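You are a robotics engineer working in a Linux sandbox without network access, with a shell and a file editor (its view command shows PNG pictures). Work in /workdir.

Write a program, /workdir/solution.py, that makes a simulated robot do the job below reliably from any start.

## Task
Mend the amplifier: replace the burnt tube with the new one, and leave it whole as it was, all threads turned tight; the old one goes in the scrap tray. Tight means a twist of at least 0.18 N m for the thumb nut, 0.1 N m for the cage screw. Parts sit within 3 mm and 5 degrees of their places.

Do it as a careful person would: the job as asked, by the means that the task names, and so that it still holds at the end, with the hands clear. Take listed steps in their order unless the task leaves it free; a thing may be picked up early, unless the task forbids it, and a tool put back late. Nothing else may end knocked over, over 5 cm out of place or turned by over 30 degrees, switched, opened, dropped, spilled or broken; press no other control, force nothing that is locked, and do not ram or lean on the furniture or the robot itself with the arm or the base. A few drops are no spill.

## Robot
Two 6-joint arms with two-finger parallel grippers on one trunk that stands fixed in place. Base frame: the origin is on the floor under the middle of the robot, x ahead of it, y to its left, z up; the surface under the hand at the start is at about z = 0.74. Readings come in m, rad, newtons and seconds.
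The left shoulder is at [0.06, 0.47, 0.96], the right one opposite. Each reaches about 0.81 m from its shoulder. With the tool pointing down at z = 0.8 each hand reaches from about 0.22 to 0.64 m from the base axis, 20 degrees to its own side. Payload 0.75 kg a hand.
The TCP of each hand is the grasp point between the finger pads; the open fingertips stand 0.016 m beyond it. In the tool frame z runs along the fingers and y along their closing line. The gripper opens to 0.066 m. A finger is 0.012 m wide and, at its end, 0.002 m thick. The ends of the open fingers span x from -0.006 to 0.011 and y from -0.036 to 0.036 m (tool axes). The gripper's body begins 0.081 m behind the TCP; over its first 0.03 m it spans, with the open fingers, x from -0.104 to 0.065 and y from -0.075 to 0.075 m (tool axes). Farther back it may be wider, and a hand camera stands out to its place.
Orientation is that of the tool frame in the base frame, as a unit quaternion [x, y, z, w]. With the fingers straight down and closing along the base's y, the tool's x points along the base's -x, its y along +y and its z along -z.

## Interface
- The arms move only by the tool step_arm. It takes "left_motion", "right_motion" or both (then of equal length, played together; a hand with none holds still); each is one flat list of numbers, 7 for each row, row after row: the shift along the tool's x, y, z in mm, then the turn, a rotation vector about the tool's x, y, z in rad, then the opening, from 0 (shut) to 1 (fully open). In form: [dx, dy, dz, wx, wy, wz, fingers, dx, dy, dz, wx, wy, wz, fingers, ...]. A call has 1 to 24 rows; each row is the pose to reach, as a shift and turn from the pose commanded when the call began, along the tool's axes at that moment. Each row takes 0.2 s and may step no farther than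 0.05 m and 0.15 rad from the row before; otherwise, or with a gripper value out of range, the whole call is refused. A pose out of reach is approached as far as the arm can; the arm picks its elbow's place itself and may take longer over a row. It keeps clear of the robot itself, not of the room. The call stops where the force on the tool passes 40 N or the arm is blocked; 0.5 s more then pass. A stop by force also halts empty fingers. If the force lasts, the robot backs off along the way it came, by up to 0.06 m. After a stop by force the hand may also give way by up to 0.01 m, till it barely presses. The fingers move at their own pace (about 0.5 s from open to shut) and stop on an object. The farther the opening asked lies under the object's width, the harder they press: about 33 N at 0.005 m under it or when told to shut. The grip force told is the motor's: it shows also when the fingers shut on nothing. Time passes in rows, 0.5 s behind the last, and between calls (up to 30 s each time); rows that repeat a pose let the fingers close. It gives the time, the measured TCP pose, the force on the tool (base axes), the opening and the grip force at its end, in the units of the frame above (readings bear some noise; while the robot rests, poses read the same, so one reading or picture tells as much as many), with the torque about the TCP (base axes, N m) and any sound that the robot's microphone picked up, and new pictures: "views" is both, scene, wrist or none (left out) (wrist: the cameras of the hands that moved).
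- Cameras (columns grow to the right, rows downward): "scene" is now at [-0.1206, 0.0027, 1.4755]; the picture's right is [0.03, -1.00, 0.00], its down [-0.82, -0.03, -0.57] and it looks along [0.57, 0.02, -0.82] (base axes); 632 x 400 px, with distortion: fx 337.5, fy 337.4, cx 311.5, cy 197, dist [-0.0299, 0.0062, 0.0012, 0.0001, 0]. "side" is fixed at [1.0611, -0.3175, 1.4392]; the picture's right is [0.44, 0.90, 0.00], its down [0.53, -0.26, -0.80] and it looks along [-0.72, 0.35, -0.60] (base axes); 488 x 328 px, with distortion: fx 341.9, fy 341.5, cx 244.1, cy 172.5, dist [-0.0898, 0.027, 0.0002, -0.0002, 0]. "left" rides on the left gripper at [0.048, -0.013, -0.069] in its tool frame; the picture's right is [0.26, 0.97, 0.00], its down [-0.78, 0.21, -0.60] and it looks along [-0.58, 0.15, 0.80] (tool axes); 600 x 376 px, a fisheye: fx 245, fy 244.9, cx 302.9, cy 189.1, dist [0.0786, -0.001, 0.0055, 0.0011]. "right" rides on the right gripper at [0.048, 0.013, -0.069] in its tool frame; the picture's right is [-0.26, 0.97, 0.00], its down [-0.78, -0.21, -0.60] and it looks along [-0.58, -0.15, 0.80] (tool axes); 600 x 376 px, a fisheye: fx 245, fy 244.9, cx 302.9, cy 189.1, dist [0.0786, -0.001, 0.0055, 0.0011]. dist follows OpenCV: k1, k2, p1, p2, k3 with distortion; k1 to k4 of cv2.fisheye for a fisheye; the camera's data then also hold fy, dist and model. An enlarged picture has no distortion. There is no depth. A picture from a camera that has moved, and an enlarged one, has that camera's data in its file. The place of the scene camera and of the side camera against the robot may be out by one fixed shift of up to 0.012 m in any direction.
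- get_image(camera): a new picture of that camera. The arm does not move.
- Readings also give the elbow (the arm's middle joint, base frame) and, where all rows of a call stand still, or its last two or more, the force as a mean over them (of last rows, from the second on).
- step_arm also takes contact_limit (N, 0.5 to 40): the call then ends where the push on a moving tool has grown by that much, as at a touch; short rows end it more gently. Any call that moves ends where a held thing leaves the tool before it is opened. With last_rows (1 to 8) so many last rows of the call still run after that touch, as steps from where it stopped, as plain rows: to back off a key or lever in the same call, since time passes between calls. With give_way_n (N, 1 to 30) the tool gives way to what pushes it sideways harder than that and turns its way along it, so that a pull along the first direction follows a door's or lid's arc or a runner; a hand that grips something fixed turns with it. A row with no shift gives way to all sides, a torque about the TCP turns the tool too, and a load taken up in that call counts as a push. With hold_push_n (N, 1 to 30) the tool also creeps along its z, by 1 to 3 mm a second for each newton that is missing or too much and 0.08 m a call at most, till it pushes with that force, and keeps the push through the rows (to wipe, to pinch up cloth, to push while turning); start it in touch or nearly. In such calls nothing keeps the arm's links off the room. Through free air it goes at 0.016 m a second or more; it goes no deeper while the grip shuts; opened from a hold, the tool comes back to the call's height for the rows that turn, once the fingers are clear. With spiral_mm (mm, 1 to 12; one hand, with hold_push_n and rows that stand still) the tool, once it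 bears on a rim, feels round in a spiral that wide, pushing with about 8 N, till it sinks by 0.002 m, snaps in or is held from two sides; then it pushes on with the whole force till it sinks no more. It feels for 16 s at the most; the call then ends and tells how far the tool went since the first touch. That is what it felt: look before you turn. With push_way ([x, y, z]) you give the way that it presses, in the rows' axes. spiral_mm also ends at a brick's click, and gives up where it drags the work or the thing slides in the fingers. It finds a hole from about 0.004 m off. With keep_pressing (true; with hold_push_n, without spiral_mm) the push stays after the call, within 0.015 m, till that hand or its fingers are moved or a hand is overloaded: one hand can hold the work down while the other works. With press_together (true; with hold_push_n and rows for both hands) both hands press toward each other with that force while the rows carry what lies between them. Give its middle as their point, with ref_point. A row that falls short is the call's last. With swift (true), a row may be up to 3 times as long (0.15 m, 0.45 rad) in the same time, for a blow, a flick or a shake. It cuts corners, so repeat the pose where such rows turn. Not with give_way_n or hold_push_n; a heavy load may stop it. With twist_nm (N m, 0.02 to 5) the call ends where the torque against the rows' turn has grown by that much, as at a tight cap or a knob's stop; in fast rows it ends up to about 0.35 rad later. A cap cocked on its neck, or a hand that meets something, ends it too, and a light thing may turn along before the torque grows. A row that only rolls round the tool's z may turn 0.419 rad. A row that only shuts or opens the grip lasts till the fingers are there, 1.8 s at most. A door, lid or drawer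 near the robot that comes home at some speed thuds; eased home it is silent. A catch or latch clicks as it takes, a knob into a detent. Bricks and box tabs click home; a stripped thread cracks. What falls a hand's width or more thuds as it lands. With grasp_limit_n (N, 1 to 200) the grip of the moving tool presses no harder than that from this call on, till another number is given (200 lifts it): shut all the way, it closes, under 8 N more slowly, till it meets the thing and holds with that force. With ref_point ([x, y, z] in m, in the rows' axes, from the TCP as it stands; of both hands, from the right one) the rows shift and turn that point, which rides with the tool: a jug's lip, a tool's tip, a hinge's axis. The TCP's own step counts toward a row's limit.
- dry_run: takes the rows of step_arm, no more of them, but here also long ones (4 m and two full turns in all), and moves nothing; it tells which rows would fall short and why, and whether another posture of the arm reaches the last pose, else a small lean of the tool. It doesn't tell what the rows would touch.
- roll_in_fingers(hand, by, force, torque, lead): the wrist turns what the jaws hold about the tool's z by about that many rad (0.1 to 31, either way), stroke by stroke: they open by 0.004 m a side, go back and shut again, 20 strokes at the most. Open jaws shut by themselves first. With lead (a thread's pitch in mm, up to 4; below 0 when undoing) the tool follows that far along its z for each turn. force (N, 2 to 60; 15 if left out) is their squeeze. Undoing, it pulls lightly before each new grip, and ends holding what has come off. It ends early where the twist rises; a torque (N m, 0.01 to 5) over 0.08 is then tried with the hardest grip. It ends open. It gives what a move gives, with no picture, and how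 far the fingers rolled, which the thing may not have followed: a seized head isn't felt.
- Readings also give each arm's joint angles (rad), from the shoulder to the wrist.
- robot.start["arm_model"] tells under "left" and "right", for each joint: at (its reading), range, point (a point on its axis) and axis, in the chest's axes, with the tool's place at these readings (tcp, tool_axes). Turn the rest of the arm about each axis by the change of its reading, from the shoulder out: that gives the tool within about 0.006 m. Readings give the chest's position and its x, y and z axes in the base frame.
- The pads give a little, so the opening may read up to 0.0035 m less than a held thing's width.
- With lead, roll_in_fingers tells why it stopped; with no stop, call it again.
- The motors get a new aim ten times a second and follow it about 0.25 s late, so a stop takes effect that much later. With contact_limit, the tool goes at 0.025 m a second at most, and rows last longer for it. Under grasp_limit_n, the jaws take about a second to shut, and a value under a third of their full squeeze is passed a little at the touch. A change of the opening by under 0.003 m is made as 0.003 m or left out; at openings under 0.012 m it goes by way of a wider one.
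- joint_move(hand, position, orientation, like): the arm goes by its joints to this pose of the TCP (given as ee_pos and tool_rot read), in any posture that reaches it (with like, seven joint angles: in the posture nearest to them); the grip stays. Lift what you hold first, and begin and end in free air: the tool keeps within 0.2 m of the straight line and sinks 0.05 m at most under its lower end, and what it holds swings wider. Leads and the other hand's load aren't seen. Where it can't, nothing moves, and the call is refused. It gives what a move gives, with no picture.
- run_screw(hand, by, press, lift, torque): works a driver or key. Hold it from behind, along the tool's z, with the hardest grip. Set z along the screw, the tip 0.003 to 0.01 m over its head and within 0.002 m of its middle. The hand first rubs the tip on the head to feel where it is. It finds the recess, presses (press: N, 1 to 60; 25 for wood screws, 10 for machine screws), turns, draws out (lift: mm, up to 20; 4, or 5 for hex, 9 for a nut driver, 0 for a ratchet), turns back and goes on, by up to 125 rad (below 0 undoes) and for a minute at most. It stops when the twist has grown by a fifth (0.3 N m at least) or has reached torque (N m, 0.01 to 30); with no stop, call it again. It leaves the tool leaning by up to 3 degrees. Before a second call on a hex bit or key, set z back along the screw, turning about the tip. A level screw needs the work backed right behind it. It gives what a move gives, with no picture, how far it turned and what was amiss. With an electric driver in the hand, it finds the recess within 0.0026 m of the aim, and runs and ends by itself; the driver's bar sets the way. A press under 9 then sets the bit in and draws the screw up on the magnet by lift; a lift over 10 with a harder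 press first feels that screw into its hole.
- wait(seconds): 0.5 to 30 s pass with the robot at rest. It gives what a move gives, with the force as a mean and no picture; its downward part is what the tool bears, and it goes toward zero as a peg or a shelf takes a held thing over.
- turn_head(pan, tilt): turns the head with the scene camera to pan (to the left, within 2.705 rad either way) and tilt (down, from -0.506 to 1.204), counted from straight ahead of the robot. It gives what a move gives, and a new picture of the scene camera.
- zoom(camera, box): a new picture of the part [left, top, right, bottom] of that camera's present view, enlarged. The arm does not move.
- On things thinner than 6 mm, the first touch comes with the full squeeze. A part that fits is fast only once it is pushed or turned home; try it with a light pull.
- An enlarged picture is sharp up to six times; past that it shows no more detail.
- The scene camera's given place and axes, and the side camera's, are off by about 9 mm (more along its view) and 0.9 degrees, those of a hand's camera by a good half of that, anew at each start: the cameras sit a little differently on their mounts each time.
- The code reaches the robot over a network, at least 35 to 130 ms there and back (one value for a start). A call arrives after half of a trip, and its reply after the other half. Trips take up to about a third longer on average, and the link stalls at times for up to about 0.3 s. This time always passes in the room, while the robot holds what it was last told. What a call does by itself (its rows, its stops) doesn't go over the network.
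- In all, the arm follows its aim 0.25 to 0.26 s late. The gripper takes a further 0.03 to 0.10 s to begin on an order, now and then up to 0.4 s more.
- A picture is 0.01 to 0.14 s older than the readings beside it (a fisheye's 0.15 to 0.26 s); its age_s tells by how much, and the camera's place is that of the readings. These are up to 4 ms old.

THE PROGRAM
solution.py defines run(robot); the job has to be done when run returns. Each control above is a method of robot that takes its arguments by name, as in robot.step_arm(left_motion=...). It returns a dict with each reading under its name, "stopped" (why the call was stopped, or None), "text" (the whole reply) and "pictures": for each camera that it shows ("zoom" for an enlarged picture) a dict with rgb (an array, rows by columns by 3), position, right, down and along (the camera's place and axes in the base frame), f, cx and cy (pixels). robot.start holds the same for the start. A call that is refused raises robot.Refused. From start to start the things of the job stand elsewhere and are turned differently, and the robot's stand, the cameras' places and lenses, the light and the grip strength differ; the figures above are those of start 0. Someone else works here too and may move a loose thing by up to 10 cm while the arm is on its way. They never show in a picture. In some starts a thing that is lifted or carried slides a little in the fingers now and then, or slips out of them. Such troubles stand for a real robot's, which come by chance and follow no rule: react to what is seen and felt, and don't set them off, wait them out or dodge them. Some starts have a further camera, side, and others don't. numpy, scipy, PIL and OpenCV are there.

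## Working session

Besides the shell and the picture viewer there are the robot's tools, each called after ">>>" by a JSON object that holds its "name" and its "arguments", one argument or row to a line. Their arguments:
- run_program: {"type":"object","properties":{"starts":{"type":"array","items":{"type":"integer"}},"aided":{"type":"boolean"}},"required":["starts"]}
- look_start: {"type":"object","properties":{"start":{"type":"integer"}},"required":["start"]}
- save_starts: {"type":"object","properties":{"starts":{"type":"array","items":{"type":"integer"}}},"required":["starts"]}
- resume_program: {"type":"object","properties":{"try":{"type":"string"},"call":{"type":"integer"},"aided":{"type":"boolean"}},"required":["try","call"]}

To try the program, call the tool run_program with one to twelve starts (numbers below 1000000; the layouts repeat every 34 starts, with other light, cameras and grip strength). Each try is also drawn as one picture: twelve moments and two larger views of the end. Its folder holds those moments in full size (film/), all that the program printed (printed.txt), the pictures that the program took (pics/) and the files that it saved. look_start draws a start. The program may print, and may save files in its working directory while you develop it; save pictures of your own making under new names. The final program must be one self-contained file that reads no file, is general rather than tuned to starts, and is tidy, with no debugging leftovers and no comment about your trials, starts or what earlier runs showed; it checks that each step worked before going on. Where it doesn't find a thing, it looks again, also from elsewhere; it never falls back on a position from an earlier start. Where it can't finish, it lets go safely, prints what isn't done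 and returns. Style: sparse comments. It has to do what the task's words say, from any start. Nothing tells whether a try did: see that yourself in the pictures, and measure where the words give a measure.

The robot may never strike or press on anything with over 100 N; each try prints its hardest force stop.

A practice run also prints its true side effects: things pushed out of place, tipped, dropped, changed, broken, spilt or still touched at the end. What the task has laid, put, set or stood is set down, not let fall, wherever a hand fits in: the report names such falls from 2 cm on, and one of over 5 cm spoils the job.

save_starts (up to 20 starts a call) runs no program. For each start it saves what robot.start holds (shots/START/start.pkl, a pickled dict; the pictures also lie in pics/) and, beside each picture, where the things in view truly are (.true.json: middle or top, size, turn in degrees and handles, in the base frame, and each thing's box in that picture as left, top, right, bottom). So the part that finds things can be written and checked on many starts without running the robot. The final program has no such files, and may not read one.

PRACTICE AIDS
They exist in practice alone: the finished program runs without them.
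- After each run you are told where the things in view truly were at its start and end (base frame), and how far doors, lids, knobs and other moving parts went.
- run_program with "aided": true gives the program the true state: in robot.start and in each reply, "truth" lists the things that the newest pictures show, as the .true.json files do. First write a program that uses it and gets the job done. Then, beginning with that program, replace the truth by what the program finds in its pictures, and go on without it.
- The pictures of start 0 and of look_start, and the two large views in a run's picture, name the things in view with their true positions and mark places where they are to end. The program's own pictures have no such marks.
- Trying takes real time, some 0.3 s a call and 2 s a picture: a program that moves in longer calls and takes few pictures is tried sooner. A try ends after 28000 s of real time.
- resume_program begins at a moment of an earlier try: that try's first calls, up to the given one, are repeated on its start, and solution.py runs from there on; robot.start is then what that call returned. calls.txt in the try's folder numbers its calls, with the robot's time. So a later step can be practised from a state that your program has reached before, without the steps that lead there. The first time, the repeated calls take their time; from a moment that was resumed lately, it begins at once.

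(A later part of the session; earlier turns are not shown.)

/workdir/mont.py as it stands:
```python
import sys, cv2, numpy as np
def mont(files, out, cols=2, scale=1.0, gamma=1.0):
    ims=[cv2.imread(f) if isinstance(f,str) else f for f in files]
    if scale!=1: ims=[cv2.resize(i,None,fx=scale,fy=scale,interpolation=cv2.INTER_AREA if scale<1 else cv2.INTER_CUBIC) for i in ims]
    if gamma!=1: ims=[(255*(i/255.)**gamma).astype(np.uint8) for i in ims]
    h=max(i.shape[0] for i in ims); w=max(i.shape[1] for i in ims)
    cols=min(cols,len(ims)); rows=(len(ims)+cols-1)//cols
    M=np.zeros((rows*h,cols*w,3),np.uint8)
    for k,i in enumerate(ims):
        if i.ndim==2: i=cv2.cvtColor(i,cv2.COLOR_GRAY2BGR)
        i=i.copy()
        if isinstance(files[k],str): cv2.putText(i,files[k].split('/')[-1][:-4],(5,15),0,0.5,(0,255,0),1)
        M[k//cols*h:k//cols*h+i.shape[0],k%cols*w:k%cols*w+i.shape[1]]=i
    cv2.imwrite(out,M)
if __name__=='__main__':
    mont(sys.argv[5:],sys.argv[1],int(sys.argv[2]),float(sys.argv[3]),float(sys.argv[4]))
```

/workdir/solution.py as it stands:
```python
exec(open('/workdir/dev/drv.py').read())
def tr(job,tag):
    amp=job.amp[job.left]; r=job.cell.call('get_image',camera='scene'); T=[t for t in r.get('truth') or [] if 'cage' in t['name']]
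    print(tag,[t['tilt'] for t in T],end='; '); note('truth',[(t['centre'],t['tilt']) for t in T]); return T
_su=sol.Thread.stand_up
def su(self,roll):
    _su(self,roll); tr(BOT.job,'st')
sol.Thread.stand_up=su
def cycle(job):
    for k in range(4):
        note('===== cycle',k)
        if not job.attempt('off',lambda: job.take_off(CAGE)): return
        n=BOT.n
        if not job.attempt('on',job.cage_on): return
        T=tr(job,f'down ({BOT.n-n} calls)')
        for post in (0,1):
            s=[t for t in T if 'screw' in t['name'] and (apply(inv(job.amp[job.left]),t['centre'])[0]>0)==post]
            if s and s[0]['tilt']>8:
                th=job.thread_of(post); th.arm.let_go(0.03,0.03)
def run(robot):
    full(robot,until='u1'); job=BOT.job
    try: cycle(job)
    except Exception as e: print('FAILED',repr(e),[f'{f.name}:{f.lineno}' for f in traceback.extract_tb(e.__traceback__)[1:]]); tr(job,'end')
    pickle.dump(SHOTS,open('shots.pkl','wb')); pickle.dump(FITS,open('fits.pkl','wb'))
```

View /workdir/v/a.png

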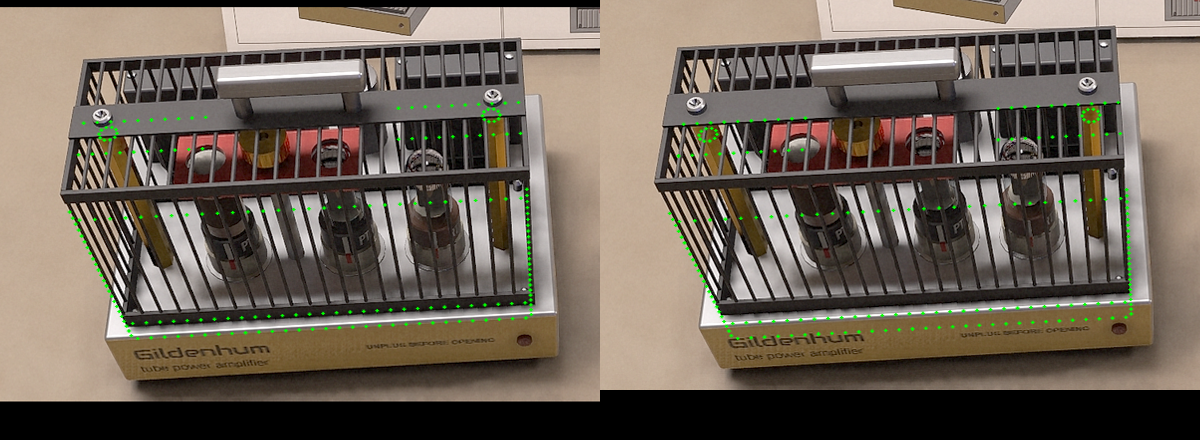

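```bash
cd /workdir && wc -l src/*.py && cat build.py && cat dev/drv.py && cat dev/env.py && cat dev/lg.sh
```

```text
   282 src/a_geom.py
   391 src/b_arm.py
    76 src/c_calib.py
   121 src/d_fit.py
   113 src/d_parts.py
   174 src/e_find.py
   115 src/f_thread.py
   885 src/g_job.py
    12 src/h_run.py
  2169 total
import glob,re,sys
s=''.join(open(f).read() for f in sorted(glob.glob('/workdir/src/[a-y]_*.py')))
s=''.join(l for l in s.splitlines(True) if not l.strip().startswith('note('))
assert 'note(' not in s
out=sys.argv[1] if len(sys.argv)>1 else '/workdir/solution.py'
open(out,'w').write(s); compile(s,out,'exec'); print(out,len(s.splitlines()),'lines')
# development driver: logs, overlays, checkpoints
exec(open('/workdir/dev/env.py').read())
import traceback, inspect, io
class Bot:
    def __init__(s,robot): s.robot=robot; s.start=robot.start; s.Refused=robot.Refused; s.n=0; s.clock=robot.start['clock']; s.last=robot.start; s.job=None; s.truth={}
    def __getattr__(s,name):
        def f(**kw):
            r=getattr(s.robot,name)(**kw); s.n+=1; s.clock=r.get('clock',s.clock); s.last=r
            for t in r.get('truth') or []: s.truth.setdefault(t['name'],[]); s.truth[t['name']]=[x for x in s.truth[t['name']] if x[0]==s.n]+[(s.n,t)]
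            who=[f.function for f in inspect.stack(0)[2:8] if '/src/' in f.filename and f.function not in ('play','drive','call')][:3]
            if name=='step_arm':
                for a in s.job.cell.arms:
                    if a.side+'_motion' in kw:
                        a.read(r); LOG.write(f"{s.n} {s.clock:.1f} {a.side[0]} {'<'.join(who)} n={len(kw[a.side+'_motion'])//7} tip={(apply(a.pose,TIPS)*1000).round(1)} tilt={np.degrees(a.pose[:2,2]).round(1)} q6={a.q[5]:.3f} bend={a.q[2]-a.chain.straight:.2f} w={a.width*1000:.1f} sq={a.squeeze:.0f} F={a.force} {extra(r)}\n")
            else: LOG.write(f"{s.n} {s.clock:.1f} {name} {'<'.join(who)} {extra(r)[:200] if name not in ('zoom','get_image') else ''}\n")
            LOG.flush()
            return r
        return f
def note(*a):
    if a[0]=='TROUBLE':
        tb=traceback.extract_tb(a[1].__traceback__); a=(*a,type(a[1]).__name__,[f'{f.name}:{f.lineno}' for f in tb[1:]]); print('   at call',BOT.n,a[2:])
    LOG.write('# '+' '.join(str(x) for x in a)+'\n')
_fit=sol.fit; FITS=[]
def fit_logged(shape,pose,views,shifts,turns=(0,0,0),grain=0.2,**k):
    M,q=_fit(shape,pose,views,shifts,turns,grain,**k); g=gap(pose,M); name=getattr(shape,'__name__','shape'); i=len(FITS)
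    if name=='<lambda>' or (name=='head_shape' and shifts[0]<5): return M,q
    quiet=name in ('cage_frame_shape','cage_face_shape')
    if not quiet: note(f'fit{i} {name} v={len(views)} at {(M[:3,3]*1000).round(1)} moved {(g[:3]*1000).round(1)} {np.degrees(g[3:]).round(1)} merit {q:.2f}')
    for j,v in enumerate(views[:3]):
        try: cv2.imwrite(f'f/{i:03d}_{j}.jpg',draw(v,shape,M,300,label=f'{i} {name[:-6]} {q:.2f}'))
        except Exception as e: note('draw',e)
    for v in views:
        if not hasattr(v,'vid'): v.vid=len(SHOTS); keep(v.vid,v)
    FITS.append(dict(name=name,guess=pose,pose=M,merit=q,views=[v.vid for v in views],shifts=shifts,turns=turns,grain=grain))
    return M,q
_place=sol.Arm.place
def place_logged(self,*a,**k):
    m=_place(self,*a,**k); LOG.write(f'#   miss {(m*1000).round(1)} bias {(self.bias*1000).round(1)}\n'); return m
sol.Arm.place=place_logged
sol.fit=fit_logged; sol.note=note
def save(job,bot,name):
    class P(pickle.Pickler):
        def persistent_id(s,o): return 'bot' if o is bot else ('part:'+o.name if isinstance(o,sol.Part) else None)
    for vs in job.views.values():
        for v in vs: v.cache={}; v.__dict__.pop('fingers',None)
    with open(f'ck_{bot.clock:.1f}_{name}.pkl','wb') as f: P(f).dump(job)
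class OldPart: pass
def restore(bot):
    n=start_no(); fs=[f for f in sorted(_g.glob(f'/workdir/runs/*_start{n}/ck_*.pkl')) if abs(float(os.path.basename(f).split('_')[1])-bot.clock)<1.2]
    class U(pickle.Unpickler):
        def persistent_load(s,i): return bot if i=='bot' else next(p for p in vars(sol).values() if isinstance(p,sol.Part) and p.name==i[5:])
        def find_class(s,m,n): return OldPart if n=='Part' else super().find_class(m,n)
    job=U(open(fs[-1],'rb')).load(); print('restored',fs[-1])
    for vs in job.views.values():
        for v in vs: v.__dict__.pop('vid',None)
    parts={p.name:p for p in vars(sol).values() if isinstance(p,sol.Part)}
    job.parked={parts[p.name]:M for p,M in job.parked.items()}
    job.grips={parts[p.name]:M for p,M in getattr(job,'grips',{}).items()}
    job.homes={parts[p.name]:M for p,M in getattr(job,'homes',{}).items()}
    if not hasattr(job,'tables'): job.tables={a:sol.Table(job.views[a],job.amp[a]) for a in job.cell.arms}
    if not hasattr(job.cell,'head'): job.cell.head=View(pickle.load(open(f'/workdir/shots/{n}/start.pkl','rb'))['pictures']['scene'])
    job.cell.__dict__.setdefault('snapped',False); job.__dict__.setdefault('tight',{})
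    for a in job.cell.arms:
        if not hasattr(a,'held'): a.held=None
        a.__dict__.setdefault('wary',False)
        if not hasattr(a,'bias'): a.bias=np.zeros(3); a.lead=np.zeros(6)
    return job
def stages(robot,names,after=None):
    global LOG,BOT
    LOG=open('log.txt','w'); os.makedirs('f',exist_ok=True); bot=BOT=Bot(robot); t0=time.time()
    job=bot.job=restore(bot) if bot.clock>0 else sol.Job(bot)
    try:
        for name in names:
            label=name if isinstance(name,str) else name.__name__
            note('=====',label); getattr(job,name)() if isinstance(name,str) else name(job)
            job.cell.call('wait',seconds=0.5); save(job,bot,label); print(f'{label} ok t={bot.clock:.0f} n={bot.n} real={time.time()-t0:.0f}')
    except Exception as e:
        tb=traceback.extract_tb(e.__traceback__); print('FAILED',repr(e),f't={bot.clock:.0f} n={bot.n}',[f'{f.name}:{f.lineno}' for f in tb[1:]])
    finally:
        pickle.dump(SHOTS,open('shots.pkl','wb')); pickle.dump(FITS,open('fits.pkl','wb'))
def snap(job,tag,point=None,radius=0.16,names=()):
    """scene-camera picture (enlarged round a point) and the truth of named things"""
    cell=job.cell; os.makedirs('s',exist_ok=True)
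    if not hasattr(job,'scene'): job.scene=View(pickle.load(open(f'/workdir/shots/{start_no()%34}/start.pkl','rb'))['pictures']['scene'])
    lens=job.scene; uv=lens.project(np.array(point)+radius*np.vstack([lens.pose[:3,:2].T*[[1],[0.7]],-lens.pose[:3,:2].T*[[1],[0.7]]]))
    r=cell.call('zoom',camera='scene',box=[int(v) for v in (*uv.min(0).clip(0),*np.minimum(uv.max(0),lens.size))]); cv2.imwrite(f's/{tag}.jpg',(255*(r['pictures']['zoom']['rgb'][...,::-1]/255.)**0.7).astype(np.uint8))
    note('snap',tag,[(t['name'],t['centre'],t['yaw'],t['tilt']) for t in r.get('truth') or [] if t['name'] in names])
def hand(job,arm,tag,names=()):
    os.makedirs('s',exist_ok=True); r=job.cell.call('get_image',camera=arm.side); v=View(r['pictures'][arm.side],arm); keep(tag,v)
    cv2.imwrite(f's/{tag}.jpg',(255*(v.rgb[...,::-1]/255.)**0.7).astype(np.uint8))
    note('hand',tag,[(t['name'],t['centre'],t['yaw'],t['tilt']) for t in r.get('truth') or [] if t['name'] in names]); return v
NAMES=['cal','amp','u0','u1','cageoff','nutoff','baroff','which','scrap','new','baron','nuton','nuttight','cageon','d0','d1']
def full(robot,until=None,start=None):
    """the solution's own step loop, with logs and checkpoints"""
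    global LOG,BOT
    LOG=open('log.txt','w'); os.makedirs('f',exist_ok=True); bot=BOT=Bot(robot); t0=time.time()
    job=bot.job=restore(bot) if bot.clock>0 else sol.Job(bot); job.__dict__.setdefault('done',0); line=[]
    if 'part' not in job.__dict__:
        job.part=None; job.cell.fallen=None; job.done+=job.done>7
        for k in ('head_error','deck','burnt'): job.__dict__.setdefault(k,None)
    if start is not None: job.done=NAMES.index(start)
    if bot.clock>0:
        for a in job.cell.arms: a.read(robot.start)
    try:
        for k,(text,step) in enumerate(job.steps()):
            if k<job.done: continue
            note('=====',NAMES[k])
            if not job.attempt(text,step): print('GAVE UP at',NAMES[k]); break
            job.done=k+1; job.cell.call('wait',seconds=0.5); save(job,bot,NAMES[k]); line.append(f'{NAMES[k]}@{bot.n}')
            if NAMES[k] in SNAPS: snap(job,NAMES[k],job.amp[job.left][:3,3]-Z*0.07,0.17,SNAPS[NAMES[k]])
            if NAMES[k]==until: break
        if until is None: job.attempt('empty',job.empty_hands); job.attempt('clear',job.clear_hands)
    except Exception as e:
        tb=traceback.extract_tb(e.__traceback__); print('FAILED',repr(e),[f'{f.name}:{f.lineno}' for f in tb[1:]])
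        try:
            job.cell.call('wait',seconds=1.0); r=job.cell.call('get_image',camera='scene'); cv2.imwrite('fail.png',r['pictures']['scene']['rgb'][...,::-1])
        except Exception as e: print(e)
    finally:
        print(line[-1:],f't={bot.clock:.0f} n={bot.n} real={time.time()-t0:.0f} cpu={time.process_time():.0f}')
        pickle.dump(SHOTS,open('shots.pkl','wb')); pickle.dump(FITS,open('fits.pkl','wb'))
SNAPS={}
import glob as _g, pickle, sys, time, os
import types
sol=types.ModuleType('sol'); sys.modules['sol']=sol
for _f in sorted(_g.glob('/workdir/src/[a-y]_*.py')): exec(compile(open(_f).read(),_f,'exec'),sol.__dict__)
globals().update({k:v for k,v in sol.__dict__.items() if not k.startswith('__')})
np.set_printoptions(precision=4,suppress=True,linewidth=170)
class Rec:
    def __init__(s,robot):
        s.robot=robot; s.log=[('start',{},robot.start)]; s.Refused=robot.Refused; s.start=robot.start
    def __getattr__(s,name):
        def f(**kw):
            r=getattr(s.robot,name)(**kw); s.log.append((name,kw,r)); return r
        return f
    def save(s,fn='log.pkl'): pickle.dump(s.log,open(fn,'wb'))
def rundir(n): return _g.glob(f'/workdir/runs/{n:03d}_*')[0]
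def load(n,name='log.pkl'): return pickle.load(open(rundir(n)+'/'+name,'rb'))
def truth(start):
    import json; out={}
    for f in _g.glob(f'/workdir/shots/{start%34}/pics/*.true.json'):
        for t in json.load(open(f))['things']:
            n=t['name']
            if n=='tube' and t['tilt']>10: n='new tube'
            out[n]=t
    return out
def start_no(): return int(os.getcwd().split('start')[-1].split('_')[0])
SHOTS={}
def keep(name,v):
    SHOTS[name]=dict(rgb=v.rgb,focal=v.focal,centre=v.centre,model=v.model,dist=v.dist,pose=v.pose.copy(),tool=v.owner.pose if hasattr(v.owner,'pose') else None); 
    os.makedirs('s',exist_ok=True); cv2.imwrite(f's/{name}.png',v.rgb[...,::-1]); return v
def shot(d):
    p=dict(rgb=d['rgb'],f=d['focal'][0],fy=d['focal'][1],cx=d['centre'][0],cy=d['centre'][1],model=d['model'],dist=d['dist'],right=d['pose'][:3,0],down=d['pose'][:3,1],along=d['pose'][:3,2],position=d['pose'][:3,3])
    v=View(p); v.tool=d['tool']; return v
def shots(n): return {k:shot(d) for k,d in load(n,'shots.pkl').items()}
def quick(robot,n=None,anchor=True):
    n=start_no() if n is None else n
    rb=Rec(robot); now=robot.start; resumed=now['clock']>0
    if resumed: rb.start=pickle.load(open(f'/workdir/shots/{n}/start.pkl','rb'))
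    cell=Cell(rb); cell.reply=now
    for a,e in zip(cell.arms,pickle.load(open(f'/workdir/dev/cal/{n}.pkl','rb'))): a.errors=e; a.read(now); a.grip=min(1,a.width/OPEN) if a.squeeze<3 else 0
    for a in cell.arms:
        a.aim=a.q+a.sag(a.q)
        if anchor: cell.anchor(a,a.aim)
    return rb,cell
def roll(arm,q6,step=0.4,**o):
    a=arm.aim.copy(); n=int(np.ceil(abs(q6-a[5])/step)); path=[np.r_[a[:5],t] for t in np.linspace(a[5],q6,max(n,1)+1)[1:]]
    return arm.cell.play({arm:path},**o)
def done(rb): rb.save(); pickle.dump(SHOTS,open('shots.pkl','wb'))
def aim_at(arm,point,eye_dir,dist,roll=0):
    """tool pose with the camera looking at point from direction eye_dir, gripper body as high as possible"""
    z=-unit(eye_dir); best=None
    for a in np.arange(0,6.28,0.1):
        x=unit(np.cross(z,Z+1e-3*X)); x=rot(z*a)@x; C=frame(np.c_[x,np.cross(z,x),z],np.array(point)-z*dist); M=C@inv(arm.mount); m=arm.chain.margin(arm.joints_for(M))
        if m>0.05 and (best is None or M[2,3]>best[0]): best=(M[2,3],M)
    return best[1]
def ortho(v,M,xr,yr,px=600,grid=None,gamma=0.7,label=''):
    """view on the xy-plane of frame M; ranges in mm; x to the right, y down"""
    s=px/max(xr[1]-xr[0],yr[1]-yr[0]); xs=xr[0]+np.arange(int((xr[1]-xr[0])*s))/s; ys=yr[0]+np.arange(int((yr[1]-yr[0])*s))/s
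    P=np.stack([*np.meshgrid(xs,ys),np.zeros((len(ys),len(xs)))],-1)*MM
    uv=v.project(apply(M,P)).astype(np.float32); im=cv2.remap(v.rgb[...,::-1].copy(),uv,None,cv2.INTER_CUBIC); im=(255*(im/255.)**gamma).astype(np.uint8)
    if grid:
        o=im.copy()
        for x in np.arange(np.ceil(xr[0]/grid)*grid,xr[1],grid): i=int(round((x-xr[0])*s)); cv2.line(o,(i,0),(i,9999),(0,255,0),1); cv2.putText(im,f'{x:g}',(i+2,10),0,0.35,(0,255,255),1); cv2.putText(o,f'{x:g}',(i+2,10),0,0.35,(0,255,255),1)
        for y in np.arange(np.ceil(yr[0]/grid)*grid,yr[1],grid): i=int(round((y-yr[0])*s)); cv2.line(o,(0,i),(9999,i),(0,255,0),1); cv2.putText(im,f'{y:g}',(2,i-2),0,0.35,(0,255,255),1); cv2.putText(o,f'{y:g}',(2,i-2),0,0.35,(0,255,255),1)
        im=cv2.addWeighted(im,0.72,o,0.28,0)
    cv2.putText(im,label,(30,im.shape[0]-8),0,0.5,(255,255,0),1)
    return im
sys.path.insert(0,'/workdir')
from mont import mont
def plane(p,x,y): return frame(np.c_[x,y,np.cross(x,y)],p)
def crop(v,c,r=40,px=480,gamma=0.6):
    im=v.rgb[...,::-1] if hasattr(v,'rgb') else v; s=px/(2*r)
    xs=c[0]-r+np.arange(px)/s; ys=c[1]-r+np.arange(px)/s
    o=cv2.remap(im.copy(),np.stack(np.meshgrid(xs,ys),-1).astype(np.float32),None,cv2.INTER_CUBIC); o=(255*(o/255.)**gamma).astype(np.uint8); g=10 if r<=60 else 50
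    for x in np.arange(np.ceil(xs[0]/g)*g,xs[-1],g):
        i=int(round((x-xs[0])*s)); cv2.putText(o,f'{x:g}',(i+1,10),0,0.35,(0,255,255),1)
        for y in np.arange(np.ceil(ys[0]/g)*g,ys[-1],g):
            j=int(round((y-ys[0])*s)); cv2.circle(o,(i,j),1,(0,255,0),-1); cv2.putText(o,f'{y:g}',(0,j-1),0,0.35,(0,255,255),1)
    return o
def scene_zoom(cell,point,radius,name,cam='scene'):
    lens=View(cell.robot.start['pictures'][cam]); uv=lens.project(np.array(point)+radius*np.vstack([lens.pose[:3,:2].T,-lens.pose[:3,:2].T]))
    r=cell.call('zoom',camera=cam,box=[int(v) for v in (*uv.min(0),*uv.max(0))]); return keep(name,View(r['pictures']['zoom']))
def extra(r):
    return ' | '.join(l for l in r['text'].split('\n') if not l.startswith(('clock','left_','right_','chest','head','left joints','right joints')))
def st(a,tag='',r=None):
    print(f'{tag:10s} t={a.cell.reply["clock"]:.0f} tip',(apply(a.pose,[0,0,0.0162])*1000).round(1),'tilt',np.degrees(a.pose[:2,2]).round(1),f'q6={a.q[5]:.2f} w={a.width*1000:.1f} sq={a.squeeze}',a.force,a.moment,(r['stopped'] or '') if r else '',extra(r) if r else '')
def tr(r,name): return [(t['centre'],t['yaw'],t['tilt']) for t in r.get('truth',[]) if t['name']==name]
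def pack(v):
    return dict(rgb=v.rgb,focal=v.focal,centre=v.centre,model=v.model,dist=v.dist,pose=v.pose.copy(),tool=v.tool,opening=getattr(v,'opening',0.066),side=getattr(v.owner,'side',None))
def shot(d):
    p=dict(rgb=d['rgb'],f=d['focal'][0],fy=d['focal'][1],cx=d['centre'][0],cy=d['centre'][1],model=d['model'],dist=d['dist'],right=d['pose'][:3,0],down=d['pose'][:3,1],along=d['pose'][:3,2],position=d['pose'][:3,3])
    v=View(p); v.tool=d['tool']; v.opening=d.get('opening',0.066); v.side=d.get('side'); return v
def keep(name,v):
    SHOTS[name]=pack(v); return v
def runs(n): return sorted(_g.glob(f'/workdir/runs/{n:03d}_*'),key=lambda d:int(d.split('start')[-1]))
def shots_in(d): return {k:shot(x) for k,x in pickle.load(open(d+'/shots.pkl','rb')).items()}
def draw(v,shape,pose,px=400,margin=1.5,gamma=0.7,label='',old=None):
    P=apply(pose,shape(apply(inv(pose),v.eye))[:,:3]); uv=v.project(P); hid=v.hides(P)
    c=(uv.min(0)+uv.max(0))/2; r=max((uv.max(0)-uv.min(0)).max()/2*margin,12); s=px/(2*r)
    xs=c[0]-r+np.arange(px)/s; ys=c[1]-r+np.arange(px)/s
    o=cv2.remap(v.rgb[...,::-1].copy(),np.stack(np.meshgrid(xs,ys),-1).astype(np.float32),None,cv2.INTER_CUBIC); o=(255*(o/255.)**gamma).astype(np.uint8)
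    for q,h in zip((uv-c+r)*s,hid): cv2.circle(o,(int(q[0]*16),int(q[1]*16)),18,(255,0,255) if h else (0,255,0),-1,cv2.LINE_AA,4)
    cv2.putText(o,label,(3,13),0,0.45,(0,255,255),1); return o
#!/bin/bash
# lg.sh run from to : compact log
awk -v a=$2 -v b=$3 '/^[0-9]/{n=$1} n>=a && n<=b' runs/$1/log.txt | sed -E 's/ sq=[0-9]+//; s/ +/ /g; s/\[ /[/g; s/ \]/]/g; s/<[a-z_]+<[a-z_]+ / /; s/ bend=[0-9.]+//; s/tip=//; s/tilt=//; s/^([0-9]+) [0-9.]+ /\1 /' | awk '/^# miss/{printf " %s", substr($0,3); next}{printf "\n%s", substr($0,1,170)}'; echo
```

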